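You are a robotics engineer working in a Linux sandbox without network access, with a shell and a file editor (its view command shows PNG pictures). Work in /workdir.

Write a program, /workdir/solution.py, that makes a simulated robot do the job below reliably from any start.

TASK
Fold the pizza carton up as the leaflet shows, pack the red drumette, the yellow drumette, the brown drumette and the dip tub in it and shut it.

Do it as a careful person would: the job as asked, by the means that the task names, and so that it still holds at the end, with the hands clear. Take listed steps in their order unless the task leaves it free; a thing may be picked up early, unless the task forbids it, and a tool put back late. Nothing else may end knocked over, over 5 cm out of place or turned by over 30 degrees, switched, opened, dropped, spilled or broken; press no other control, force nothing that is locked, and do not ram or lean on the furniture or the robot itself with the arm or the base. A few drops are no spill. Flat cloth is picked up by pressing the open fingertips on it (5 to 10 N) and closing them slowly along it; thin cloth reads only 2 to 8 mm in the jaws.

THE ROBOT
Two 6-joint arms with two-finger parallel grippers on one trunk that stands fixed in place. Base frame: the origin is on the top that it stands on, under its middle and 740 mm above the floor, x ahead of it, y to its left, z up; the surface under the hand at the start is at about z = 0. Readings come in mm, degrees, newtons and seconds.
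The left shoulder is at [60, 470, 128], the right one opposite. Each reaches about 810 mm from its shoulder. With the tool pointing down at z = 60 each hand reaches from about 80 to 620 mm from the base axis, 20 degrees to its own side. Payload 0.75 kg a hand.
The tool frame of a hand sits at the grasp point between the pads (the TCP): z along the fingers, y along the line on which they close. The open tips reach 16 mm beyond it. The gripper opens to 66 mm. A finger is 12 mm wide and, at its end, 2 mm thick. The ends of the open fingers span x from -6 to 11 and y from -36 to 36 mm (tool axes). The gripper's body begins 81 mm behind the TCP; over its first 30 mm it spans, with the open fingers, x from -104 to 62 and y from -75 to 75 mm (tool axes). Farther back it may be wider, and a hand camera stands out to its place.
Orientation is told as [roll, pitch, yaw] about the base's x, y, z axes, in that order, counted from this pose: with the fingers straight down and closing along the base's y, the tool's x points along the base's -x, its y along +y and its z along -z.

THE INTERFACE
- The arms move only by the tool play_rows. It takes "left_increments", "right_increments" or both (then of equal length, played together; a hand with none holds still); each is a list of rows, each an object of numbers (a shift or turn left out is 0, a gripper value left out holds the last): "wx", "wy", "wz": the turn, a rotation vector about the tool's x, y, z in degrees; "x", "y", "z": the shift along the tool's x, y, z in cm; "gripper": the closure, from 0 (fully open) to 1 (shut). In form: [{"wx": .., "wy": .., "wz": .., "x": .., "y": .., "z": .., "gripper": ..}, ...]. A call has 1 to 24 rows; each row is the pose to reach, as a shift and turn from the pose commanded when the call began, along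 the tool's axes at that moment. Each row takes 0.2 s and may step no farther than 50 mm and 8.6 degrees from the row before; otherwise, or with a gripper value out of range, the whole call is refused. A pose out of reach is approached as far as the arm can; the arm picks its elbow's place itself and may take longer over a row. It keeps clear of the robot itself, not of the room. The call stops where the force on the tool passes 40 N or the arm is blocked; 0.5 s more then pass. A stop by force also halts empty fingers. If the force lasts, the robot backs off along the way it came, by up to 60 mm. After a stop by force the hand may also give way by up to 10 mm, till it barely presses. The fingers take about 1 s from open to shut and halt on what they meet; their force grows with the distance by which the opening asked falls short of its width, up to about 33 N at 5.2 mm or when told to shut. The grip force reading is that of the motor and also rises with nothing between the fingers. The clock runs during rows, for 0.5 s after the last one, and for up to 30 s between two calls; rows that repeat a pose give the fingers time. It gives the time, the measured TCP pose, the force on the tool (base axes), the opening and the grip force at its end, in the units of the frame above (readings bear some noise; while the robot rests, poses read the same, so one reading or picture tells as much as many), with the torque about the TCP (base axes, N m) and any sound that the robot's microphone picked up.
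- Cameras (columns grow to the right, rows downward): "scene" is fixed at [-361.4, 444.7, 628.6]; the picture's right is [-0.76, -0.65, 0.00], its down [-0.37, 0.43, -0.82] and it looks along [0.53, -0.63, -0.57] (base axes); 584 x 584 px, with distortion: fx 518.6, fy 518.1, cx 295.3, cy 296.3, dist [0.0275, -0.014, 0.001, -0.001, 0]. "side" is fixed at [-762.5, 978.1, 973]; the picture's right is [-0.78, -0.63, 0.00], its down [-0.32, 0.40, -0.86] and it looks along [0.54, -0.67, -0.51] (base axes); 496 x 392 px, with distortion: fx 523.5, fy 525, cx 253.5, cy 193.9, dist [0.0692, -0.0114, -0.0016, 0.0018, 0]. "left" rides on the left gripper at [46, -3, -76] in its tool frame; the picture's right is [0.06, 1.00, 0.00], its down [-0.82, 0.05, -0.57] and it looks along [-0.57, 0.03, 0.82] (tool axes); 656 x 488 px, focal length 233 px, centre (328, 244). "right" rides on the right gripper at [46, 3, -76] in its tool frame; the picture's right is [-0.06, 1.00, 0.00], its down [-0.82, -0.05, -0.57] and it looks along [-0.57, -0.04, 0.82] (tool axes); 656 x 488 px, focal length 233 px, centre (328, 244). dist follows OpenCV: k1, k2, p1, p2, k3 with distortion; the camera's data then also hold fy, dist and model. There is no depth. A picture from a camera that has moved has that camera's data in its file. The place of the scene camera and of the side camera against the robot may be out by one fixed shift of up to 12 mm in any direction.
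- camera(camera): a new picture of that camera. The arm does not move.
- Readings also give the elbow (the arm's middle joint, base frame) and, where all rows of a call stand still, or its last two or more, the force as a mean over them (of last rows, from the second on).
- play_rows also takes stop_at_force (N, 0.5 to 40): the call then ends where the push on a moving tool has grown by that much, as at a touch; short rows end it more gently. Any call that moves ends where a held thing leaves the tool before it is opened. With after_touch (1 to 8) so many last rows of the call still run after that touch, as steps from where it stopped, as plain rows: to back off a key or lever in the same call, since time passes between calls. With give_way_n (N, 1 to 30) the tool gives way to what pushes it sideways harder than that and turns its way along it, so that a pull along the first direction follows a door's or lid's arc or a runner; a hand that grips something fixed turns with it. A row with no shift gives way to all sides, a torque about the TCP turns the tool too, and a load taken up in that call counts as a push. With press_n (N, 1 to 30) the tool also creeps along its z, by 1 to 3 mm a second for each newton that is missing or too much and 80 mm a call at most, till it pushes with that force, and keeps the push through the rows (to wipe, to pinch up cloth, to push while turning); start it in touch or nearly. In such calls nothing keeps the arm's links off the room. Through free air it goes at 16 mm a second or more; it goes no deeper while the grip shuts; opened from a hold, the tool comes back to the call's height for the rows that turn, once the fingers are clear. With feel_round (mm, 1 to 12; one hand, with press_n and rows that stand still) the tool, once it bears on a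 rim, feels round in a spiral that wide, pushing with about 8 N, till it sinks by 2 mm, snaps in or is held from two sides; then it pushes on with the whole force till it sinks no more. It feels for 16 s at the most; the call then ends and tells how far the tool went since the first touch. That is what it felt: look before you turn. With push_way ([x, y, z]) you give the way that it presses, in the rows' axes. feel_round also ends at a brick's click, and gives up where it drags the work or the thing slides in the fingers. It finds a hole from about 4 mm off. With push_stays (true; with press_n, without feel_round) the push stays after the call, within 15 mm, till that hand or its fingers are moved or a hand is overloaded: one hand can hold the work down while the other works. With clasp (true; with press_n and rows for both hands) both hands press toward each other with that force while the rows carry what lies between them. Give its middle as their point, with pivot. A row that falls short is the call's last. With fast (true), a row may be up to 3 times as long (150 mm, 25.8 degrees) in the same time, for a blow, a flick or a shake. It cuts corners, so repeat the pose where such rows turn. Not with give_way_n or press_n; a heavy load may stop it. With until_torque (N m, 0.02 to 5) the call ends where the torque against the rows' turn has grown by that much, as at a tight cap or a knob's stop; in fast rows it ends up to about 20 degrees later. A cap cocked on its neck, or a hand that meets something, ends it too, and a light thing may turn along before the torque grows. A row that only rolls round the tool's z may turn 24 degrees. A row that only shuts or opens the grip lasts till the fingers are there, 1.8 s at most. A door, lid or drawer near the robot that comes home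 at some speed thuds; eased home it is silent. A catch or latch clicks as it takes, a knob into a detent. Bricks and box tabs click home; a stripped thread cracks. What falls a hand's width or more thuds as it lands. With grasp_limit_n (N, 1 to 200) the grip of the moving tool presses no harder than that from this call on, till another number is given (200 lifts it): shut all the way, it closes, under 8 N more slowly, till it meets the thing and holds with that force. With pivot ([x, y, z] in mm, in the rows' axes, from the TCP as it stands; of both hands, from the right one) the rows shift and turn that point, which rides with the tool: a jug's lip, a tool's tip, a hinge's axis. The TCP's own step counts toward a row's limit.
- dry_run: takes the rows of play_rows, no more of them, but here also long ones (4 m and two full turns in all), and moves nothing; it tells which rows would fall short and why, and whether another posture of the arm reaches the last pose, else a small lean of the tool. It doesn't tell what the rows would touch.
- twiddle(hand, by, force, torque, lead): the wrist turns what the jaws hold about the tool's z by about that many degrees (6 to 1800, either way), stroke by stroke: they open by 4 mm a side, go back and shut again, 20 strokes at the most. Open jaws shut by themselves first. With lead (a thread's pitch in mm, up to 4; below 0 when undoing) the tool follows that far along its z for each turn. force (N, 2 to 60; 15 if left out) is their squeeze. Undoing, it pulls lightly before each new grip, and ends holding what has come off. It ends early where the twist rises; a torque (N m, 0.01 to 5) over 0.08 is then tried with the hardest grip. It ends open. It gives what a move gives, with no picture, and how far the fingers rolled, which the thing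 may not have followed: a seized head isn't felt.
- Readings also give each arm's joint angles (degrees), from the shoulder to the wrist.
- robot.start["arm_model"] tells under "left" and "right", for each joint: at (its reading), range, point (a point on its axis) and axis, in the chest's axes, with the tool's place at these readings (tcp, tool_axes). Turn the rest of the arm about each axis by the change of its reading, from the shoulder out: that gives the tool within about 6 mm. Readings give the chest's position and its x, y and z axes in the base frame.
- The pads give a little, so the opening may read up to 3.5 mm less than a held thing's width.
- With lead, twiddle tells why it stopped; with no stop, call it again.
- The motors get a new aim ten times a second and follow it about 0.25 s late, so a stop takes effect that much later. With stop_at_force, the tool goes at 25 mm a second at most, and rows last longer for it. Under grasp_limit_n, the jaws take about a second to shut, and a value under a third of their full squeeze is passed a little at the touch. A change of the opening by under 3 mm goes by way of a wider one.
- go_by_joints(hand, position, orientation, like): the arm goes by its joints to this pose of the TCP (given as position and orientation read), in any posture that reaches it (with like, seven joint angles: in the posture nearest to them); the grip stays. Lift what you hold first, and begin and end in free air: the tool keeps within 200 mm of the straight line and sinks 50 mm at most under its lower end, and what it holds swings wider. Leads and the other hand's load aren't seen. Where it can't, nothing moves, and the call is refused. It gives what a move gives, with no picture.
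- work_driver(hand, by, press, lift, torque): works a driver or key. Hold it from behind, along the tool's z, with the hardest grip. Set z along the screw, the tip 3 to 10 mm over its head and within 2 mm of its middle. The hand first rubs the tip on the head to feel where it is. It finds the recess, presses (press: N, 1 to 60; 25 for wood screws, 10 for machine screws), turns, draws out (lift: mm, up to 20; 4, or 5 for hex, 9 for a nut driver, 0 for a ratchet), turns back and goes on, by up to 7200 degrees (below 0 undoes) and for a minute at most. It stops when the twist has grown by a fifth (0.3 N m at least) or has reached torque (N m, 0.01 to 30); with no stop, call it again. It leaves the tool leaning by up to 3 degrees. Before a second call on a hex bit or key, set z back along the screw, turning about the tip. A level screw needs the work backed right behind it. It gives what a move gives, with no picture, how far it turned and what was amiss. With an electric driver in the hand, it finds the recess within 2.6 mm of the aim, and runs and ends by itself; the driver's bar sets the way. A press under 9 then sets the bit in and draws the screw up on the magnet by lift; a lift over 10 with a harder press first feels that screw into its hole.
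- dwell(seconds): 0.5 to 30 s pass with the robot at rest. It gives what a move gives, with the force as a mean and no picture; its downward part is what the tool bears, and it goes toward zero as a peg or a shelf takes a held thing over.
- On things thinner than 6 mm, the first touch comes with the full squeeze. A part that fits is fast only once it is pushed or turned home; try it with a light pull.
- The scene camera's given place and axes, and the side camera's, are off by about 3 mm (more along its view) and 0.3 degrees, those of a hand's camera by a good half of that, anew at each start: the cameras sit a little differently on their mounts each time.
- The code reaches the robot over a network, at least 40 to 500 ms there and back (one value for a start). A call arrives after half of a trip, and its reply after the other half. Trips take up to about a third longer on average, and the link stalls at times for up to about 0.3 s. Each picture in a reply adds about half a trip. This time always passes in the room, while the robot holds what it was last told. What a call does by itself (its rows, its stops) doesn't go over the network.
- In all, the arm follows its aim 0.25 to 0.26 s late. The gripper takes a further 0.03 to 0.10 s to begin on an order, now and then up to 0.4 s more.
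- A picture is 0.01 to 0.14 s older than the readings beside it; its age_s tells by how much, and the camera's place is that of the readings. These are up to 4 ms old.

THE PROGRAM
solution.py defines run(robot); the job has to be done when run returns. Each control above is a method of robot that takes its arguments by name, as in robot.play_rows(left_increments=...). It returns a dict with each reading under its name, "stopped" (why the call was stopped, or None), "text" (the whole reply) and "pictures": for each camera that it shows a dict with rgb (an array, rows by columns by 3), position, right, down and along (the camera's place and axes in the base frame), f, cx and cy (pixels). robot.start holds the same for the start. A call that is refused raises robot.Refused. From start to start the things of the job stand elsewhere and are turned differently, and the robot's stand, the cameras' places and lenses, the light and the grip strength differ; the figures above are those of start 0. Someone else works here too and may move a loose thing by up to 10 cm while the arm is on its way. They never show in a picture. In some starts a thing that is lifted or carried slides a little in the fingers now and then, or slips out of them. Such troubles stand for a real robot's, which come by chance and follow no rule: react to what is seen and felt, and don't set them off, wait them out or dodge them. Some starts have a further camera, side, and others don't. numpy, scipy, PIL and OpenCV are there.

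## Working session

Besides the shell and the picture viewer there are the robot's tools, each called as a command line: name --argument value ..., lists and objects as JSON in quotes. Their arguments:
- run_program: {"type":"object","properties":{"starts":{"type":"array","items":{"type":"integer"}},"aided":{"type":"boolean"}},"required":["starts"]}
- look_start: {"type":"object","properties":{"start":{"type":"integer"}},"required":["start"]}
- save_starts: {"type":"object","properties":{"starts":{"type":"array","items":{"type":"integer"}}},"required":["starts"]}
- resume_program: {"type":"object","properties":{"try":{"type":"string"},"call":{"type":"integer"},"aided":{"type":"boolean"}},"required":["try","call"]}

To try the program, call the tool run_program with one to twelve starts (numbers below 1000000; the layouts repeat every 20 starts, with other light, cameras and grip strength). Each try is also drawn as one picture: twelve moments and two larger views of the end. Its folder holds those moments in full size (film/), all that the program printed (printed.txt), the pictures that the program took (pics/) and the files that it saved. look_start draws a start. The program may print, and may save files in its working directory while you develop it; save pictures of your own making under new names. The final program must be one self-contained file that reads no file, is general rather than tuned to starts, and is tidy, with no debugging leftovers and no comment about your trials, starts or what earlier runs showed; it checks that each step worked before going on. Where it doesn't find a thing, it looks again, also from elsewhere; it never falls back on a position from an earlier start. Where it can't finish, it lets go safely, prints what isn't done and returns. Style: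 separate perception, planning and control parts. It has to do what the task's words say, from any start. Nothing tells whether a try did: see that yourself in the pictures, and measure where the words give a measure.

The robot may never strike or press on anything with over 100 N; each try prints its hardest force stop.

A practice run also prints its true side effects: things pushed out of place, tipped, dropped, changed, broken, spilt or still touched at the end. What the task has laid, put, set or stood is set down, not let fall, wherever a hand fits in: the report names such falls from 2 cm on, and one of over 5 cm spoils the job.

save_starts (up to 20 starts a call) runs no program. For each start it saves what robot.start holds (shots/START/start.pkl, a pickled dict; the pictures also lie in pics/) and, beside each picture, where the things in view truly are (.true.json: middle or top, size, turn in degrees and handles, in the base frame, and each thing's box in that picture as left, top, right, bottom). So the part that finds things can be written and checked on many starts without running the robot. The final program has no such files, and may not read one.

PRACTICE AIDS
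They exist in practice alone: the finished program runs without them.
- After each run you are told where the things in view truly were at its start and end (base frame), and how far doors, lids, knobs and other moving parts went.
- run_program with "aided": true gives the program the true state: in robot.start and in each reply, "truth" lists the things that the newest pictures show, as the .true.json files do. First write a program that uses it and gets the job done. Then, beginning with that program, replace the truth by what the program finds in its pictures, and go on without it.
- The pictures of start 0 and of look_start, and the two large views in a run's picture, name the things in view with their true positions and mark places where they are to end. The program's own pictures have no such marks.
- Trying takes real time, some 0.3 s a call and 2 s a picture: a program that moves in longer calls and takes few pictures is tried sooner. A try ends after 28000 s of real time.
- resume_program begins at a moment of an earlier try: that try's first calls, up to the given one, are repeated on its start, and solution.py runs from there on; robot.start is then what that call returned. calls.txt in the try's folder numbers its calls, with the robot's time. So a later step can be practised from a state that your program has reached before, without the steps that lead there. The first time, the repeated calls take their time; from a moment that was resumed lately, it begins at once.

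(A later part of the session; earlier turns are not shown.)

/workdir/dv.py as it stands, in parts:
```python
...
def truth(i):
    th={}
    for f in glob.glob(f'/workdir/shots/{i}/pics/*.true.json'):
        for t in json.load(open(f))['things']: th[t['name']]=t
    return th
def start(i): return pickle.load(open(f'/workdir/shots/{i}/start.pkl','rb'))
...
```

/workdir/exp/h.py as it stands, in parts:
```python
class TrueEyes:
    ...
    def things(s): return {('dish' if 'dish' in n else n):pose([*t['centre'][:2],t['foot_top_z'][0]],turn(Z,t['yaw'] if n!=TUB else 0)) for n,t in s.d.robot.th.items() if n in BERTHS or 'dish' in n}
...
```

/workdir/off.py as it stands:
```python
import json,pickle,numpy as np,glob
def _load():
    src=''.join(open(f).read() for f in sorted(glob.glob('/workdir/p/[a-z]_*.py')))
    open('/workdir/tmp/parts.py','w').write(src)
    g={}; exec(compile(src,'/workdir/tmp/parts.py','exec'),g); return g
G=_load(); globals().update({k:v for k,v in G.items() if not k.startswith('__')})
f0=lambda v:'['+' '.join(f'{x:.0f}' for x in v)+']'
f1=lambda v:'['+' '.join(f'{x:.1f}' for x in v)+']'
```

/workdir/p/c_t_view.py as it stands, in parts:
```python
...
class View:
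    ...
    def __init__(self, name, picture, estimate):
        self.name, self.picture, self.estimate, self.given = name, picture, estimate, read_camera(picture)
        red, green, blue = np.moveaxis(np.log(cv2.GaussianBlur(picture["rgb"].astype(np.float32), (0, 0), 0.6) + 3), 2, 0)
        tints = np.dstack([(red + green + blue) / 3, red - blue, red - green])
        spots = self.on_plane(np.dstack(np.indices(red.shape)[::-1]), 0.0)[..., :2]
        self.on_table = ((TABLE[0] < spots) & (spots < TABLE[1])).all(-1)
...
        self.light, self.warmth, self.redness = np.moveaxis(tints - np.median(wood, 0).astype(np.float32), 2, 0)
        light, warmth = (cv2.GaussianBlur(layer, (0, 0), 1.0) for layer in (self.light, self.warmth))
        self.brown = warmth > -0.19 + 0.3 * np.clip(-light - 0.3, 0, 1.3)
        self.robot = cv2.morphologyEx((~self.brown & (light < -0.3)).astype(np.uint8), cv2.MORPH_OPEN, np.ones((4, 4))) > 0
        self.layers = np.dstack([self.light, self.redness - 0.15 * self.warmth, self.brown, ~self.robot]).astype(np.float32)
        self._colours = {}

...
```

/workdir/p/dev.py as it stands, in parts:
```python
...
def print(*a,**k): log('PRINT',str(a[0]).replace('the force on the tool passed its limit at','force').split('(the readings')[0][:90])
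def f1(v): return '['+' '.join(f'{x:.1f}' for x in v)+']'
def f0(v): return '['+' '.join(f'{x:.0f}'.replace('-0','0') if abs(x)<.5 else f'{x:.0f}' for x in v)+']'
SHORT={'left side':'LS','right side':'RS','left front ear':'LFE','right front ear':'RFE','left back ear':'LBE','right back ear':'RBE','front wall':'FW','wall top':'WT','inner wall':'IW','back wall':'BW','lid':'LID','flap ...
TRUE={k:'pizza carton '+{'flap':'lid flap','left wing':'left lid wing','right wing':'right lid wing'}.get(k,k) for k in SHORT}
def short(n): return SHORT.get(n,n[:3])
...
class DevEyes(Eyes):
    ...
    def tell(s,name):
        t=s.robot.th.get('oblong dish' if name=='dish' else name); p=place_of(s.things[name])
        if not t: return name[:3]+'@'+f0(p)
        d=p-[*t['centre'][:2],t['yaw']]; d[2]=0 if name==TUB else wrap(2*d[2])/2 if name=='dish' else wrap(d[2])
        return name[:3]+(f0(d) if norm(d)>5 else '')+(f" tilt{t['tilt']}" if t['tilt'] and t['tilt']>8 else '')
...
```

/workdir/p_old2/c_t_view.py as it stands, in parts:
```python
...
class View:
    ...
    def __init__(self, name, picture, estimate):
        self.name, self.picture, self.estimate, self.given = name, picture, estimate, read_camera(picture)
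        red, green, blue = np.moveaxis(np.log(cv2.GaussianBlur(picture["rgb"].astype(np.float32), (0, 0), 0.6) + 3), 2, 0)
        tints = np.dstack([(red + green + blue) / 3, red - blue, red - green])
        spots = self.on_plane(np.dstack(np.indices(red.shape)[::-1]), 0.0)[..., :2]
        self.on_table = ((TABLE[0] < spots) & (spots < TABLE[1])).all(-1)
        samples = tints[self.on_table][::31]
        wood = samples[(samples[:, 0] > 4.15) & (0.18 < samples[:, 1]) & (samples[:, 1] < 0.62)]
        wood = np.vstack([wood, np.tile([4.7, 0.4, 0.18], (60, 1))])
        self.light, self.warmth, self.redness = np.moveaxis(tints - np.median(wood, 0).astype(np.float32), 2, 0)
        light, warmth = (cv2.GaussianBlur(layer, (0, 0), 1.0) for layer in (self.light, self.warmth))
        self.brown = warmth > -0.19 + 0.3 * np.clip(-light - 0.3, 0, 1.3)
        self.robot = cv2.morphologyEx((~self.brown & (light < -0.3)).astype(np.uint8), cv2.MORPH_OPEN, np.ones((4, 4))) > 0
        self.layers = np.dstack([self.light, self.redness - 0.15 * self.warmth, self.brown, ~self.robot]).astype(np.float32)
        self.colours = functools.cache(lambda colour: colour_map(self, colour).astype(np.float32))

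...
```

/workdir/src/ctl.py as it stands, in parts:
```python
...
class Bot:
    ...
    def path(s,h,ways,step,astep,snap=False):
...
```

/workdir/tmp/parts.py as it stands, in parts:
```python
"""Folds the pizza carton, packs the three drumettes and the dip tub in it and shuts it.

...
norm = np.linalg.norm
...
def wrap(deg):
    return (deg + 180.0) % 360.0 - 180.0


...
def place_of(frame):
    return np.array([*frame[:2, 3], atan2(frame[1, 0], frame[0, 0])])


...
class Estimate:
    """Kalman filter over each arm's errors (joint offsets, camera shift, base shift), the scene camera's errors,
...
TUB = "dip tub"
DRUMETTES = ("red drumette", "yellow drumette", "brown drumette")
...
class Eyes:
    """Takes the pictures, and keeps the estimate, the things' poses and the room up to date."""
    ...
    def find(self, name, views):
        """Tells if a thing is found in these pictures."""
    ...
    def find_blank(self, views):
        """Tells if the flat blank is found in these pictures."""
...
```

```bash
cd /workdir && python3 - <<'E'
p='p/c_t_view.py'; s=open(p).read()
i=s.index("        samples = tints[self.on_table][::31]"); j=s.index("        self.light, self.warmth")
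s=s[:i]+'''        wood = np.vstack([tints[self.on_table][::31], np.tile([4.7, 0.4, 0.18], (60, 1))])
        wood = wood[wood[:, 0] > np.percentile(wood[:, 0], 90) - 0.8]
        wood = wood[np.abs(wood[:, 1] - np.percentile(wood[:, 1], 75, method="nearest")) < 0.15]
'''+s[j:]
open(p,'w').write(s)
E
cat > tmp/first.py <<'E'
import sys; sys.path.insert(0,'/workdir')
from off import *
import dv,os
class Rm:
    def set(*a): pass
for i in map(int,sys.argv[1:]):
    st=dv.start(i); th=dv.truth(i); est=Estimate(st)
    class R: start=st
    e=Eyes(R,est,Rm()); o=[]
    for n in ("leaflet", TUB, *DRUMETTES, "dish"):
        t=th.get('oblong dish' if n=='dish' else n)
        if not e.find(n,e.views): o.append(n[:3]+('-' if t else '-?')); continue
        if not t: continue
        d=place_of(e.things[n])-[*t['centre'][:2],t['yaw']]; d[2]=0 if n==TUB else wrap(2*d[2])/2 if n=='dish' else wrap(d[2])
        if norm(d[:2])>18 or abs(d[2])>(25 if n in DRUMETTES else 5): o.append(n[:3]+f0(d))
    t=th['pizza carton']
    if e.find_blank([v for v in e.views if v.name!='side']):
        d=est.place-[*t['centre'][:2],t['yaw']]; d[2]=wrap(d[2])
        if norm(d[:2])>15 or abs(d[2])>3: o.append('blank'+f0(d))
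    else: o.append('blank-')
    if o: print(i,*o,flush=True)
E
export OMP_NUM_THREADS=1; (python3 tmp/first.py 47 $(seq 101 110) > tmp/a.txt & python3 tmp/first.py $(seq 111 119) 0 1 > tmp/b.txt; wait); cat tmp/a.txt tmp/b.txt
```

```text
47 dis[4 14 -6]
101 red[-19 -4 0] dis[-20 -2 2]
103 dip[-19 -2 0] yel- dis[-1 6 -5]
106 dip[-10 16 0]
107 red[2 25 6]
109 yel[-21 -7 2] bro[-20 -4 -0] dis[-21 0 2]
110 lea[25 -3 3] red[-15 -16 -4] dis[-13 -13 3] blank[15 -0 -1]
112 dip[23 -13 0] red[3 -27 2] yel[6 -24 7] bro[6 -20 1] dis[5 -22 4]
113 red[-13 -17 0] yel[18 5 -10] dis[-14 -18 2]
114 yel-
115 bro[4 -20 -1] dis[4 -20 1]
117 bro[-10 24 -12]
119 dip[-12 -15 0]
0 dis[6 18 -2]
```

```bash
cd /workdir && wc p/*.py && cat mk2.sh && cat p/l_eyes.py
```

```text
    98    336   2677 p/a_geo.py
   183   1297   9433 p/b_model.py
   100    455   4167 p/c_state.py
    64    444   3641 p/c_t_view.py
   243   1803  13996 p/c_u_carton.py
   148    981   8171 p/c_v_things.py
   144    930   7654 p/d_room.py
   118    573   7582 p/dev.py
   236   1395  12540 p/e_plan.py
   366   2938  21063 p/f_moves.py
   124    687   6181 p/l_eyes.py
   180    918   8405 p/m_arms.py
   434   2282  22707 p/n_skills.py
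   195    905   9414 p/o_job.py
  2633  15944 137631 total
#!/bin/bash
# mk2.sh exp.py [statefile]
cd /workdir
{ cat p/[a-z]_*.py p/dev.py
if [ -n "$2" ]; then echo "STATE='$(cat $2)'"; else echo "STATE=None"; fi; cat $1; } > solution.py; python3 -m py_compile solution.py


# ======================================================================================
# Perception: keeping track of everything
# ======================================================================================

FAIR_MATCH, POOR_MATCH = 1.0, 0.6  # mean evidence of the carton's lines


class Eyes:
    """Takes the pictures, and keeps the estimate, the things' poses and the room up to date."""

    def __init__(self, robot, estimate, room):
        self.robot, self.estimate, self.room = robot, estimate, room
        self.rng = np.random.default_rng(0)
        self.views = [View(name, picture, estimate) for name, picture in robot.start["pictures"].items()]
        self.things, self.packed = {}, set()
        self.before, self.handled = estimate.x.copy(), False  # the state at the last look; was the carton touched since?
        self.unsure = set()  # panels that were moved and haven't been seen well since

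    def look(self, *cameras):
        self.views = [View(name, self.robot.camera(camera=name)["pictures"][name], self.estimate) for name in cameras]
        return self.views

    def _note(self, name, found):
        self.things[name] = found
        x, y, _ = apply(inv(self.estimate.carton), found[:3, 3])
        self.packed.discard(name)
        if abs(x) < 70 and abs(y) < 62 and self.estimate.angles()["front wall"] > 80:
            self.packed.add(name)
        elif name in SOLIDS:
            self.room.set(name, SOLIDS[name](found))

    def find(self, name, views):
        """Tells if a thing is found in these pictures."""
        if name == "leaflet":
            found, share, area = fit_thing(views, name, leaflet_places())
            found = found if share > 0.7 and area > 300 else None
        else:
            near = [name, *DRUMETTES] if name == "dish" else [name]
            found = sight_thing(views, name, [self.things[other][:3, 3] for other in near if other in self.things])
        if found is not None:
            self._note(name, found)
        return found is not None

    def spot(self, hand, name, *others):
        """Has a close look at a thing, and at others that may be near it."""
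        views = self.look(hand)
        for other in others:
            self.find(other, views)
        if not self.find(name, views):
            raise Trouble(f"the {name} isn't where it was")

    def find_blank(self, views):
        """Tells if the flat blank is found in these pictures."""
        estimate, fits = self.estimate, []
        for view in views:
            for place in blank_places(view, 8 if view.name == "scene" else 3):
                x, cov = estimate.x.copy(), estimate.cov.copy()
                x[estimate.PLACE] = place
                cov[estimate.PLACE, estimate.PLACE] += np.diag([18, 18, 3]) ** 2
                fits.append(align([view], x, cov, self.rng) + (view,))
        x, cov, _, view = max(fits, key=lambda fit: fit[2])
        found = match_quality([view], x) > 0.8
        if found:
            estimate.x, estimate.cov, self.before = x, cov, x.copy()
        return found

    def expect(self, place, mm, degrees, angles=None):
        """Takes in what a move should have done to the carton, and how far that may be out."""
        estimate = self.estimate
        self.handled = True
        estimate.x[estimate.PLACE] += np.r_[place[:2] - estimate.place[:2], wrap(place[2] - estimate.place[2])]
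        estimate.doubt(estimate.PLACE, [mm, mm, degrees])
        for panel, angle in (angles or {}).items():
            estimate.reset(panel, angle, 8)
            self.unsure.add(panel)

    def _allow_for_creep(self, hands):
        """The arms' errors change with their posture, and folded card creeps, unless the front locks it."""
        estimate, angles = self.estimate, self.estimate.angles(self.before)
        creep = 2.5 if self.handled else 1.0
        estimate.doubt(estimate.PLACE, [1.5, 1.5, 0.5])
        estimate.doubt(estimate.ANGLES, [0.3 if angle < 4 else 1.0 if panel in FRONT[1:] else creep for panel, angle in angles.items()])
        for panel in LOCKED if angles["wall top"] + angles["inner wall"] > 165 else ():
            estimate.reset(panel, 90, 1.5)
            self.unsure.discard(panel)
        for first in (12 * HANDS.index(hand) for hand in hands):
            estimate.doubt(slice(first, first + 12), [0.06] * 6 + [0] * 3 + [0.2] * 3)

    def _fit(self, views):
        return fit_carton(views, self.estimate, self.unsure, self.before, self.rng)

    def _seek(self, views):
        """Looks for the carton between where it was and where it should be, and all around."""
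        estimate = self.estimate
        expected = estimate.x.copy(), estimate.cov.copy()
        guesses = list(np.linspace(self.before, estimate.x, 5))
        for shift in itertools.product((-100, -50, 0, 50, 100), (-100, -50, 0, 50, 100), (-20, 0, 20)):
            guesses.append(estimate.x.copy())
            guesses[-1][estimate.PLACE] += shift
        estimate.doubt(estimate.PLACE, [22, 22, 8])
        fits = [align(views, guess, estimate.cov, self.rng, reaches=(30,)) for guess in guesses]
        estimate.x[estimate.PLACE] = max(fits, key=lambda fit: fit[2])[0][estimate.PLACE]
        fit = self._fit(views)
        estimate.x, estimate.cov = expected
        return fit

    def check(self, *hands):
        """Has a look at the carton with these hands' cameras, and from afar if it was handled or seems to have moved."""
        estimate = self.estimate
        views = self.look(*hands, "scene") if self.handled or not hands else self.look(*hands)
        self._allow_for_creep(hands)
        best = self._fit(views)
        if best[0] < FAIR_MATCH and views[-1].name != "scene":
            self.views = views = views + self.look("scene")
            best = self._fit(views)
        if best[0] < FAIR_MATCH:
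            best = max(best, self._seek(views), key=lambda fit: fit[0])
        if best[0] < POOR_MATCH:
            raise Trouble("the carton isn't seen")
        _, estimate.x, estimate.cov = best
        self.before, self.handled = estimate.x.copy(), False
        self.unsure = {panel for panel in self.unsure if estimate.spread(panel) > 4}
```

```bash
cd /workdir && cat p/n_skills.py
```

```text
# ======================================================================================
# Control: getting about, and moving the carton
# ======================================================================================

PARKING = {"left": pose((210, 330, 270), pointing(-40)), "right": pose((230, -620, 330), pointing(-40))}


class Worker:
    """The two arms and the eyes in their room."""

    def __init__(self, arms, eyes, planner):
        self.arms, self.eyes, self.planner, self.room, self.estimate = arms, eyes, planner, planner.room, arms.estimate
        self.parked = dict.fromkeys(HANDS, False)

    @property
    def angles(self):
        return self.estimate.angles()

    def move(self, hand, steps, **options):
        self.arms.move({hand: steps}, **options)

    def placed(self, steps):
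        """Steps in the carton's frame, as steps in the room."""
        return [step._replace(pose=self.estimate.carton @ step.pose) for step in steps]

    def card(self):
        return apply(self.estimate.carton, carton_points(self.angles))

    def reach(self, hand, tool, opening=None, carrying=False):
        """Takes a hand through free air to a pose."""
        other, card = OTHER[hand], self.card()
        middles, radii = arm_balls(other, self.arms.goal(other), self.arms.arm[other].q)
        balls = np.vstack([middles, card]), np.r_[radii + 10, np.full(len(card), 4.0)]
        goal = self.estimate.joints(hand, tool)
        if joint_margin(goal) < 1:
            raise Trouble(f"the {hand} hand can't reach")
        route = self.room.route(hand, self.arms.arm[hand].q, goal, balls)
        self.parked[hand] = False
        self.arms.follow(hand, route, opening, carrying)

    def park(self, hand):
        if not self.parked[hand]:
            self.reach(hand, PARKING[hand])
            self.parked[hand] = True

    def go_to_see(self, hand, points, yaws=range(-90, 91, 30)):
        """Brings a hand's camera to where it sees these points. Tells if there is such a place."""
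        tool = viewpoint(self.room, hand, self.estimate.mount[hand], points, self.card(), yaws)
        if tool is not None:
            self.park(OTHER[hand])
            self.reach(hand, tool, FULL_OPENING)
        return tool is not None

    def within_reach(self, hand, tool):
        """The pose, drawn towards the shoulder as far as the arm needs it."""
        home = SHOULDER[hand] - apply(tool, -HAND_LENGTH * Z)
        poses = (shifted(tool, back * home / norm(home)) for back in (0, 6, 12, 24, 48, -12, -24))
        return next((tool for tool in poses if joint_margin(self.estimate.joints(hand, tool)) > 2), self.arms.goal(hand))

    def rise(self, hand, height=70.0):
        self.move(hand, [Step(push=0), Step(self.within_reach(hand, shifted(self.arms.goal(hand), height * Z)))])

    def free_hands(self):
        for hand in HANDS:
            if apply(self.arms.goal(hand), FINGERTIP)[2] < 70:
                wider = min(FULL_OPENING, max(self.arms.reading(hand, "opening") + 12, 26))
                back = self.within_reach(hand, self.arms.goal(hand) @ pose(-25 * Z))
                self.move(hand, [Step(opening=wider, push=0), Step(), Step(back, speed=8)])
                self.rise(hand, 55)

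    def rest_on(self, hand, down, force, spread=12, level=CARD):
        """Puts the fingertips down and presses."""
        self.arms.arm[hand].bearing = 0
        self.arms.land(hand, [Step(shifted(down, 40 * Z), spread), Step(shifted(down, 9 * Z)), Step(down, speed=3)], level)
        self.move(hand, [Step(down, push=0.6 * force)])
        self.arms.bear(hand, force)

    def approach(self, option, opening):
        """Goes to an option's first pose and has a close look. Tells the option's poses as they are then."""
        self.reach(option.hand, option.tools(self.estimate.carton)[0], opening)
        self.eyes.check(option.hand)
        return option.tools(self.estimate.carton)

    def take_hold(self, hold):
        """Grips a standing wall."""
        above, down, *_ = self.approach(hold, 34)
        self.move(hold.hand, [Step(above), Step(down, speed=12), Step(opening=0), Step()], grasp_limit_n=200)

    def let_go(self, hand):
        back = self.within_reach(hand, self.arms.goal(hand) @ pose(-52 * Z))
        self.move(hand, [Step(opening=26, push=0), Step(back, speed=15)])

    def slide(self, places, hold):
        """Moves the carton over the table, through these places."""
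        hand = hold.hand
        self.park(OTHER[hand])
        if hold.how == "rest":
            self.rest_on(hand, self.approach(hold, 12)[1], 12)
        else:
            self.take_hold(hold)
        amiss = self.estimate.place - places[0]
        amiss[2] = wrap(amiss[2])
        places = places + amiss * Z * (hold.how == "rest")
        amiss[2] *= hold.how != "rest"
        tools = hold.tools(flat_pose(places + np.linspace(amiss, 0, len(places))))[1:, 1]
        self.move(hand, [Step(tool, speed=14, spin=4) for tool in tools] + [Step()])
        if hold.how == "rest":
            self.rise(hand)
        else:
            self.let_go(hand)
        self.eyes.expect(places[-1], 6, 5 if hold.how == "rest" else 3)
        self.eyes.check(hand)

    def prepare(self, need_at, outlook):
        """Brings the carton to where a step can be done, and tells how."""
        for moves in range(10):
            ahead = outlook if moves < 5 else outlook // HOPELESS * HOPELESS
            plan = self.planner.plan(need_at(self.angles), self.estimate.place, self.angles, ahead)
            if plan is None:
                raise Trouble("there is no room for it")
            if len(plan.way) == 1:
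                self.park(OTHER[plan.option.hand] if plan.helper is None else plan.option.hand)
                return plan
            self.slide(*self.planner.leg(plan.way, carton_points(self.angles), holds(self.angles)))
        raise Trouble("the carton doesn't come to where it is needed")


# ======================================================================================
# Control: folding
# ======================================================================================


class Folder(Worker):
    """Folds the carton's panels."""

    creased = frozenset()  # a panel that was felt to bend; the cameras can hardly tell a slight bend from none

    def _meet_flat_edge(self, hand, pinch, width, opening):
        """Sets one fingertip on the card and the other against its edge, just off the table."""
        arms, arm, roll = self.arms, self.arms.arm[hand], -2.9

        def outer_height():
            return apply(arms.tool(hand), FINGERTIP - pinch.flip * arms.reading(hand, "opening") / 2 * Y)[2]

        arm.bearing = -pinch.flip
        arms.land(hand, [Step(pinch.outer(-5, arm.opening, width + 8, 12)), Step(pinch.outer(-5, opening, width + 8, 7), opening),
                         Step(pinch.outer(-5, opening, width + 8), speed=3)], 0.0)
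        self.move(hand, [Step(pinch.outer(-5, opening, width - 5), push=6, speed=3)])
        table, arm.bearing = outer_height(), pinch.flip
        for _ in range(4):
            self.move(hand, [Step(pinch.inner(roll, opening, width - opening - 5), push=max(arm.push, 18), spin=1), Step()])
            arms.bear(hand, 26)
            hover = outer_height() - table
            if 0.12 < hover < 0.7:
                break
            roll += 0.7 if hover <= 0.12 else -np.degrees((hover - 0.35) / opening)
        return roll, width - opening - 5

    def _meet_raised_edge(self, hand, pinch, width, angle, force):
        """Sets one fingertip into the crease, with the panel's edge next to the other finger."""
        arm, roll, x = self.arms.arm[hand], -1.5, -4.0
        opening = min(arm.opening - 3.5, width * (cos(angle) - 0.13 * sin(angle)) - x + 5)
        arm.bearing = pinch.flip
        self.arms.land(hand, [Step(pinch.inner(roll, arm.opening, x - 2, 14)), Step(pinch.inner(roll, opening, x, 9), opening),
                              Step(pinch.inner(roll, opening, x), speed=3)], CARD)
        self.move(hand, [Step(pinch.inner(roll, opening, x), push=0.55 * force)])
        self.arms.bear(hand, force)
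        return roll, x

    def _roll_up(self, hand, pinch, roll, x, top, force):
        """Squeezes the panel's edge and rolls about the inner fingertip, then lets the panel go. Tells for what share
        of the roll the edge stayed on the finger."""
        arms = self.arms
        self.move(hand, [Step(pinch.inner(roll, arms.arm[hand].opening - 3, x), 0), Step()], grasp_limit_n=13)
        opening, rolls = arms.reading(hand, "opening"), np.linspace(roll, top, int(np.ceil(top / 12)) + 1)[1:]
        share = 0.0
        for roll in rolls if opening > 12 else []:
            x -= 8 / len(rolls)
            self.move(hand, [Step(pinch.inner(roll, opening, x), push=arms.push_for(hand, force), spin=4)])
            before, opening = opening, arms.reading(hand, "opening")
            if opening < before - 10:
                break
            share = roll / top
        self.move(hand, [Step(push=0.4 * arms.arm[hand].push), Step(pinch.inner(roll, opening + 4, x, 6), opening + 4, 0),
                         Step(pinch.inner(roll, 66, x, 14), 66, speed=6),
                         Step(pinch.inner(0, 66, x + 10, 75))])
        return share

    def _fold_over(self, hand, pinch, x, top):
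        """Shuts the fingers on a panel that stands half up and folds it over, so that it springs back less."""
        start = self.arms.arm[hand].opening
        shut = [Step(pinch.inner(-3, opening, x * opening / start, CARD + max(0, 18 - opening) * 0.8), opening - 3,
                     self.arms.arm[hand].push * (opening > 16)) for opening in np.linspace(start, 4, int(start / 5))[1:]]
        self.move(hand, shut + [Step(opening=0), Step()], grasp_limit_n=200)
        arc = [Step(astride(pinch.frame, pinch.flip, angle, 14)) for angle in np.linspace(90, top, 10)]
        self.move(hand, arc + [Step()])
        self.move(hand, arc[::-1] + [Step(opening=26), Step(astride(pinch.frame, pinch.flip, 88, 85))])

    def _press_over(self, hand, pinch):
        """One fingertip pins the lid; the other lays a standing wing flat and lets it come back."""
        def step(x, z, pin=(-40, CARD), **how):
            outer, inner = np.array([x, 0, z]), np.array([pin[0], 0, pin[1]])
            return Step(pinch.frame @ between_tips(outer, inner, -pinch.flip, -Z), min(66, norm(outer - inner)), **how)

        self.arms.arm[hand].bearing = pinch.flip
        ready = step(26, 7, speed=3)
        self.arms.land(hand, [ready._replace(pose=shifted(ready.pose, 9 * Z), speed=20), ready], CARD)
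        self.arms.bear(hand, 22)
        for tip in ((20, 20), (8, 27), (-5, 29), (-15, 26), (-22, 20), (-26, 13)):
            self.move(hand, [step(*tip, push=self.arms.push_for(hand, 26), spin=4)], grasp_limit_n=200)
        self.move(hand, [step(-26, 9, (-46, 5)), step(-25, 6, (-52, 7)), Step(), Step()])
        self.move(hand, [step(-26, 13, (-52, 12), push=0), step(-14, 30, (-52, 25)), step(8, 38, (-52, 35)), step(8, 90, (-52, 90))])

    def raise_panel(self, name, plan):
        """One stroke that leaves a panel higher than it was: the first ones lift its edge, the last folds it over."""
        hand, (flip, along), width = plan.option.hand, plan.option.how, PANEL_WIDTH[name]
        self.approach(plan.option, 66 if self.angles[name] > 60 else min(66, width + 18))
        pinch = Pinch(self.estimate.carton @ crease_frame(name, self.angles, along), flip)
        angle, share = max(self.angles[name], 9.0 * (name in self.creased)), 1.0
        if angle > 60:
            self._press_over(hand, pinch)
            folded, drift = 165, 2
        elif angle < 4:
            share = self._roll_up(hand, pinch, *self._meet_flat_edge(hand, pinch, width, width + 6), 23, 26)
            folded, drift = 29 * share, 20 * share
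        elif angle < 32 or name == "flap":
            force = 24 if angle < 15 else 18
            share = self._roll_up(hand, pinch, *self._meet_raised_edge(hand, pinch, width, angle, force), 45, force)
            folded, drift = max((angle + 51) * share, (angle / 0.62 + 12) * (share > 0 or angle > 15)), 12 * share
        else:
            self._fold_over(hand, pinch, self._meet_raised_edge(hand, pinch, width, angle, 14)[1], 143)
            folded, drift = 135, 3
        self.creased = {name} if share > 0.9 else set()
        self.eyes.expect(self.estimate.place - drift * pinch.frame[:3, 0], 8, 2, {name: springs_back_to(folded)})
        self.eyes.check(hand)

    def _hold(self, hold, upright=False):
        """Grips a wall and holds it down. Tells what angle the wall will go back to."""
        self.take_hold(hold)
        rest = self.angles[hold.how]
        self.move(hold.hand, [Step(hold.tools(self.estimate.carton)[-1], push=7, speed=5, spin=3)])
        self.eyes.expect(self.estimate.place, 2, 1, {hold.how: 88 if upright else min(rest + 8, 90)} if rest < 84 else {})
        return {hold.how: rest} if rest < 84 else {}

    def fold_ear(self, name, plan):
        """One hand holds the carton while the other sweeps the ear round, well past square."""
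        hand = plan.option.hand
        let_go = self._hold(plan.helper)
        self.approach(plan.option, 0)
        tools = leaning_home(hand, ear_arc(name, self.angles), *plan.option.how).tools(self.estimate.carton)
        self.move(hand, [Step(tool, speed=14) for tool in tools])
        self.let_go(OTHER[hand])
        self.eyes.expect(self.estimate.place, 3, 2, {name: 88 if "back" in name else 72, **let_go})
        self.eyes.check(hand)

    def lift_front(self, _, plan):
        """One hand holds the carton and tips it for a moment, so that the other gets a finger under the front."""
        hand, holder = plan.option.hand, plan.helper.hand
        let_go = self._hold(plan.helper, upright=True)
        self.approach(plan.option, 60)
        above, ready, under, *arc = self.estimate.carton @ front_lift(*plan.option.how)
        held = self.arms.goal(holder)
        leaning = plan.helper.tools(self.estimate.carton)[1]  # with the side upright, the front wall would jam under its ear
        self.arms.move({hand: [Step(above), Step(ready, speed=10)], holder: [Step(shifted(held, 28 * Z), push=0, speed=8)]})
        self.move(hand, [Step(under, speed=7), Step()])
        self.move(holder, [Step(shifted(held, 14 * Z), speed=8), Step(opening=12), Step(leaning, speed=8, spin=4),
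                           Step(opening=0), Step(push=12)])
        self.move(hand, [Step(tool, speed=10) for tool in arc])
        self.rise(hand, 50)
        self.let_go(holder)
        self.eyes.expect(self.estimate.place, 6, 3, {"front wall": 46, "wall top": 30, **let_go})
        self.eyes.check(hand)

    def _roll_over(self, hand, how):
        """Rolls the inner wall over and squeezes it. As the squeeze eases, the fingers drag its tabs into their slots."""
        steps = self.placed(front_roll(self.angles, *how))
        self.arms.arm[hand].bearing = how[0]
        self.move(hand, steps[:7] + [Step()])
        self.move(hand, [step._replace(push=5) for step in steps[7:13]] + [step._replace(speed=4) for step in steps[13:]])
        self.move(hand, [Step(self.estimate.carton @ front_grip(*how, 11), 8, speed=3), Step(opening=0), Step(), Step()], grasp_limit_n=200)
        self.arms.arm[hand].bearing = 0
        for squeeze in (18, 10, 7, 4):
            self.move(hand, [Step(push=16), Step(), Step()], grasp_limit_n=squeeze)
        self.move(hand, [Step(opening=20), Step(push=0)])

    def roll_front(self, _, plan):
        """One hand holds a side upright while the other rolls the inner wall over the ears."""
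        hand, how = plan.option.hand, plan.option.how
        let_go = self._hold(plan.helper, upright=True)
        self.approach(plan.option, 63)
        before = {panel: self.angles[panel] for panel in LOCKED} | let_go
        self._roll_over(hand, how)
        self.let_go(hand)
        self.let_go(OTHER[hand])
        rolled = {**dict.fromkeys(LOCKED, 90), "wall top": 80, "inner wall": 99}
        sprung = {**before, "wall top": 40, "inner wall": 58}
        self.eyes.expect(self.estimate.place, 4, 2, rolled, [] if self.arms.clicks else [sprung, before])
        self.eyes.check(hand)

    def press_front(self, _, plan):
        """Presses on the wall top till the tabs click home."""
        hand = plan.option.hand
        above, down = self.approach(plan.option, 0)
        self.arms.arm[hand].bearing = 0
        self.move(hand, [Step(above), Step(shifted(down, 7 * Z)), Step(down, push=8, speed=3), Step()])
        self.arms.bear(hand, 29)
        self.rise(hand, 45)
        self.eyes.expect(self.estimate.place, 2, 1)
        self.eyes.check(hand)

    def raise_back(self, _, plan):
        """One hand pins the bottom while the other swings the back wall up, and the lid a little farther."""
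        hand = plan.option.hand
        self.rest_on(OTHER[hand], self.approach(plan.helper, 12)[1], 11)
        self.approach(plan.option, 56)
        self.move(hand, [Step(tool, speed=16) for tool in self.estimate.carton @ back_lift(self.angles, *plan.option.how)])
        self.rise(hand, 50)
        self.let_go(OTHER[hand])
        self.eyes.expect(self.estimate.place, 6, 3, {"back wall": 30})
        self.eyes.check(hand)


# ======================================================================================
# Control: carrying things, and shutting the lid
# ======================================================================================


class Packer(Folder):
    """Moves the loose things and shuts the carton."""

    held = None  # (name, hand, the tool's pose where it was picked up)

    def pick(self, name, hand, spun, grip):
        """Comes down in stages and looks again at each, as the thing may be moved meanwhile."""
        def tool(height=0.0):
            return shifted(self.eyes.things[name] @ pose(rot=turn(Z, spun)) @ grip, height * Z)

        def is_steady():
            before = tool()
            self.eyes.spot(hand, name)
            if self.room.ease(hand, np.array([[tool(CARRY_HEIGHT), tool()]]), (name, "dish"))[0] < 0.1:
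                raise Trouble(f"the {name} needs another grip")
            return norm((tool() - before)[:3, 3]) < 14 and norm(rotvec(before[:3, :3].T @ tool()[:3, :3])) < 20

        for _ in range(3):
            self.reach(hand, tool(CARRY_HEIGHT), 66 if name == TUB else 54)
            if is_steady():
                self.move(hand, [Step(tool(38), speed=12), Step()])
                if is_steady():
                    break
                self.rise(hand, 35)
        else:
            raise Trouble(f"the {name} doesn't stay put")
        self.move(hand, [Step(tool(30), speed=9), Step(tool(), speed=9)], stop_at_force=20)
        self.move(hand, [Step(opening=0), Step(), Step()], grasp_limit_n=24)
        if self.arms.reading(hand, "opening") < 20:
            raise Trouble(f"the {name} isn't in the fingers")
        self.held = name, hand, tool()
        self.room.set(name)
        self.move(hand, [Step(tool(CARRY_HEIGHT), speed=14)], carrying=True)

    def put(self, name, hand, tool):
        wider = min(FULL_OPENING, self.arms.reading(hand, "opening") + 8)
        self.move(hand, [Step(shifted(tool, CARRY_HEIGHT * Z), speed=12), Step(shifted(tool, 10 * Z), speed=12),
                         Step(shifted(tool, -Z), speed=4), Step()], carrying=True)
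        self.eyes.things[name], self.held = tool @ inv(self.held[2]) @ self.eyes.things[name], None
        self.move(hand, [Step(opening=wider), Step(), Step(shifted(tool, CARRY_HEIGHT * Z), speed=12)])
        self.eyes.spot(hand, name)

    def put_back(self):
        """What a hand still holds goes back to where it came from."""
        if self.held and self.arms.reading(self.held[1], "opening") > 20:
            name, hand, tool = self.held
            self.reach(hand, shifted(tool, CARRY_HEIGHT * Z), carrying=True)
            self.put(name, hand, tool)
        self.held = None

    def pack(self, name, plan):
        hand = plan.option.hand
        self.pick(name, hand, *plan.option.how)
        self.reach(hand, plan.option.tools(self.estimate.carton)[0], carrying=True)
        self.eyes.check(hand)
        self.put(name, hand, plan.option.tools(self.estimate.carton)[1])

    def put_tub_aside(self, swept):
        found = tub_move(self.room, self.eyes.things[TUB], self.card(), swept)
        if found:
            (hand, spun, grip), tool = found
            self.park(OTHER[hand])
            self.pick(TUB, hand, spun, grip)
            self.reach(hand, shifted(tool, CARRY_HEIGHT * Z), carrying=True)
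            self.put(TUB, hand, tool)

    def drag_dish(self, goal):
        """Slides the dish to a point, with the fingertips on its floor."""
        def dish():
            return self.eyes.things["dish"]

        _, hand, tips = dish_drags(self.room, dish(), (goal - dish()[:3, 3])[None])[0]
        if hand is None:
            raise Trouble("no hand can move the dish")
        self.park(OTHER[hand])
        self.reach(hand, shifted(dish() @ tips, 75 * Z), 40)
        self.eyes.spot(hand, "dish")
        self.rest_on(hand, dish() @ tips, 12, 40, DISH_FLOOR)
        self.move(hand, [Step(shifted(dish() @ tips, goal - dish()[:3, 3]), speed=12), Step()])
        self.rise(hand)
        self.eyes.things["dish"] = pose(goal, dish()[:3, :3])
        self.eyes.spot(hand, "dish", *DRUMETTES)

    def shut(self, _, plan):
        """The rear hand swings the lid over and backs the carton while the front hand tucks the flap in."""
        rear, front = plan.option.hand, plan.helper.hand
        swing, back = lid_swing(self.angles, *plan.option.how)
        rest, take, tuck, press = flap_tuck(self.angles, *plan.helper.how)
        self.approach(plan.helper, 3)
        self.arms.arm[front].bearing = -plan.helper.how[1]
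        self.arms.land(front, self.placed(rest), 51.0)
        self.arms.bear(front, 16)
        self.reach(rear, self.placed(swing)[0].pose, 0)
        self.move(rear, self.placed(swing)[1:])
        self.move(front, [Step(push=0)] + self.placed(take)[:3])
        self.eyes.expect(self.estimate.place, 3, 1, {"back wall": 88, "lid": 60})
        self.eyes.check(front)
        self.move(front, self.placed(take)[3:])
        self.move(rear, self.placed(back))
        self.move(front, self.placed(tuck))
        self.move(front, self.placed(press) + [Step(push=6), Step()])
        self.rise(front)
        self.move(rear, self.placed(back)[-2:-4:-1])
        self.eyes.expect(self.estimate.place, 4, 2, {"back wall": 88, "lid": 90, "flap": 88})
        self.eyes.check(front)
```

```bash
cd /workdir && cat p/o_job.py
```

```text
# ======================================================================================
# The job
# ======================================================================================

LOOKOUTS = [np.array([x, y, 0.0]) for y in (0, -220, 220, -440, 440) for x in (150, 380)]


class Job(Packer):
    """Takes the stages in turn, each till it is seen to be done."""

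    def __init__(self, arms, eyes, room):
        super().__init__(arms, eyes, Planner(room, leaflet_stages(self.ways_to_pick)))
        self.done, self.dish_home = [], None

    def ways_to_pick(self, name):
        thing = self.eyes.things[name]
        return picks(self.room, name, thing, self.card()) or picks(self.room, name, thing)

    def search(self, what, is_found, near=()):
        """Looks with the hands, first near these points and then all over the table."""
        for spot in [*near, *LOOKOUTS]:
            for hand in sorted(HANDS, key=lambda hand: norm(SHOULDER[hand] - spot)):
                if self.go_to_see(hand, spot + _disc(70, 0)) and is_found(hand):
                    return
        raise Trouble(f"the {what} is nowhere to be seen")

    def locate(self, name, views):
        """Finds a thing in these pictures, or else in new ones from elsewhere."""
        if not self.eyes.find(name, views):
            near = [self.eyes.things[other][:3, 3] for other in (name, "dish") if other in self.eyes.things]
            self.search(name, lambda hand: self.eyes.find(name, self.eyes.look(hand, "scene")), near)

    def survey(self):
        """Finds everything, and learns the arms' errors from looks at the blank with the wrists turned."""
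        eyes, things = self.eyes, ("leaflet", TUB, *DRUMETTES, "dish")
        views = eyes.views
        for name in things:
            eyes.find(name, views)
        if not eyes.find_blank([view for view in views if view.name != "side"]):
            self.search("carton", lambda hand: eyes.find_blank(eyes.look(hand, "scene")))
        views = [view for view in views if view.name in HANDS]
        for hand in reversed(HANDS):
            for yaw in (0, -70, 70):
                if self.go_to_see(hand, self.card(), (yaw - 25, yaw, yaw + 25)) and self.sees_carton(hand):
                    views += eyes.views
            self.park(hand)
        views += eyes.look("scene")
        for name in things:
            self.locate(name, views)

    def sees_carton(self, *hands):
        try:
            self.eyes.check(*hands)
            return True
        except Trouble:
            return False

    def seen_angle(self, panel):
        """A panel's angle; if the last look left it in doubt, after a look from a better place."""
        for hand in sorted(HANDS, key=lambda hand: norm(SHOULDER[hand][:2] - self.estimate.place[:2])):
            points = apply(self.estimate.carton @ panel_frames(self.angles)[panel], np.pad(PANELS[panel]["outline"], ((0, 0), (0, 1))))
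            if panel in self.eyes.unsure and self.go_to_see(hand, points):
                self.sees_carton(hand)
        return self.angles[panel]

    def method(self, name):
        """(skill, test of its success, most tries) for a stage."""
        def reaches(angle):
            return lambda: self.seen_angle(name) > angle

        if name in BERTHS:
            return self.pack, lambda: name in self.eyes.packed, 7
        if name.endswith("ear"):
            return self.fold_ear, reaches(82 if "back" in name else 58), 4
        return {"side": (self.raise_panel, reaches(57), 12), "wing": (self.raise_panel, reaches(86), 14),
                "flap": (self.raise_panel, reaches(37), 10), "front wall": (self.lift_front, reaches(25), 4),
                "inner wall": (self.roll_front, reaches(75), 4), "tabs": (self.press_front, lambda: self.arms.clicks > 1, 3),
                "back wall": (self.raise_back, reaches(15), 4), "lid": (self.shut, reaches(83), 4),
                }[name if "wall" in name else name.split()[-1]]

    def recover(self, touched):
        """Frees the hands and has a fresh look at the carton and at the panels and things that were handled."""
        self.put_back()
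        self.free_hands()
        self.eyes.expect(self.estimate.place, 12, 5, {panel: angle for panel, angle in self.angles.items() if panel in touched})
        if not self.sees_carton(*(hand for hand in HANDS if not self.parked[hand])):
            self.search("carton", self.sees_carton, [self.estimate.carton[:3, 3]])
        for name in self.eyes.things.keys() & touched:
            self.locate(name, self.eyes.views)

    def attempt(self, what, action, touched):
        """Tells if an action ran its course; recovers if it didn't."""
        for tries, step in enumerate([action] + [lambda: self.recover(touched)] * 3):
            try:
                step()
                return tries == 0
            except Trouble as trouble:
                print(f"{what}: {trouble}")
        raise Trouble(f"{what}: no way to go on")

    def persist(self, what, action, is_done, tries, touched):
        """Repeats an action till it is seen to have worked."""
        for _ in range(tries):
            if is_done():
                return
            self.attempt(what, action, touched)
        if not is_done():
            raise Trouble(f"{what}: no success in {tries} tries")

    def dish_way(self):
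        """The dish's poses from where it is to its own place."""
        dish = self.eyes.things["dish"]
        return [] if self.dish_home is None else pose(np.linspace(dish[:3, 3], self.dish_home, 8), dish[:3, :3])

    def keep_tub_clear(self):
        def swept(stages):
            return np.vstack([self.planner.swept(self.done, self.estimate.place, stages),
                              *(apply(dish, dish_points())[:, :2] for dish in self.dish_way())])

        self.eyes.find(TUB, self.eyes.views)
        for _ in range(6):
            if norm(swept(2) - self.eyes.things[TUB][:2, 3], axis=1).min() > 48:
                return
            if self.attempt("putting the tub aside", lambda: self.put_tub_aside(swept(99)), {TUB}):
                return

    def move_dish(self, goal):
        self.persist("moving the dish", lambda: self.drag_dish(goal), lambda: norm(self.eyes.things["dish"][:3, 3] - goal) < 20, 4,
                     {"dish", *DRUMETTES})

    def make_room(self):
        """Where the dish leaves too little room for the folding, it is slid aside for that time."""
        place, dish = self.estimate.place, self.eyes.things["dish"]
        if self.planner.cost([], place) > 650:
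            roomier = Planner(self.room, self.planner.groups, without_dish=True)
            if roomier.cost([], place) < self.planner.cost([], place) - 250:
                self.planner = roomier
                self.keep_tub_clear()
                shift = dish_shift(self.room, dish, self.card(), roomier.swept([], place))
                if shift is not None:
                    self.dish_home = dish[:3, 3].copy()
                    self.move_dish(self.dish_home + shift)
                self.planner = Planner(self.room, self.planner.groups)

    def return_dish(self):
        """Takes the carton off the dish's way home, to where the rest can be done, and slides the dish back."""
        points, way = carton_points(self.angles), self.dish_way()
        self.room.set("dish", *map(dish_solid, way))
        in_the_way = self.room.lattice_gaps(LATTICE, points, tuple(set(self.room.things) - {"dish"})) < 25
        self.room.set("dish", dish_solid(way[-1]))
        self.planner.forget()
        outlook = self.planner.outlook(self.done) + 5 * HOPELESS * in_the_way
        self.room.set("dish", dish_solid(way[0]))
        self.prepare(lambda angles: Need(points, holds(angles)), outlook)
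        self.move_dish(self.dish_home)
        self.dish_home = None

    def work(self):
        while self.planner.pending(self.done):
            if self.angles["back wall"] < 15:
                self.keep_tub_clear()
            elif self.dish_home is not None:
                self.persist("returning the dish", self.return_dish, lambda: self.dish_home is None, 2, {"dish"})
            stage, _ = self.planner.next_stage(self.done, self.estimate.place)
            skill, is_done, tries = self.method(stage.name)
            outlook = self.planner.outlook([*self.done, stage])
            self.persist(stage.name, lambda: skill(stage.name, self.prepare(stage.need, outlook)), is_done, tries,
                         {stage.name, *stage.leaves})
            self.done.append(stage)

    def withdraw(self):
        """Sets down what is held and takes both hands away."""
        for step in (self.put_back, self.free_hands, *(functools.partial(self.park, hand) for hand in HANDS)):
            try:
                step()
            except Trouble as trouble:
                print(f"withdrawing: {trouble}")

    def undone(self):
        return [stage.name for group in self.planner.groups for stage in group if stage not in self.done]


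def run(robot):
    estimate, room = Estimate(robot.start), Room()
    job = Job(Arms(robot, estimate), Eyes(robot, estimate, room), room)
    try:
        job.survey()
        job.make_room()
        job.work()
    except Trouble as trouble:
        print(f"Giving up. {trouble}")
    job.withdraw()
    print(f"Not done: {', '.join(job.undone())}." if job.undone() else "The carton is folded, packed and shut.")
```

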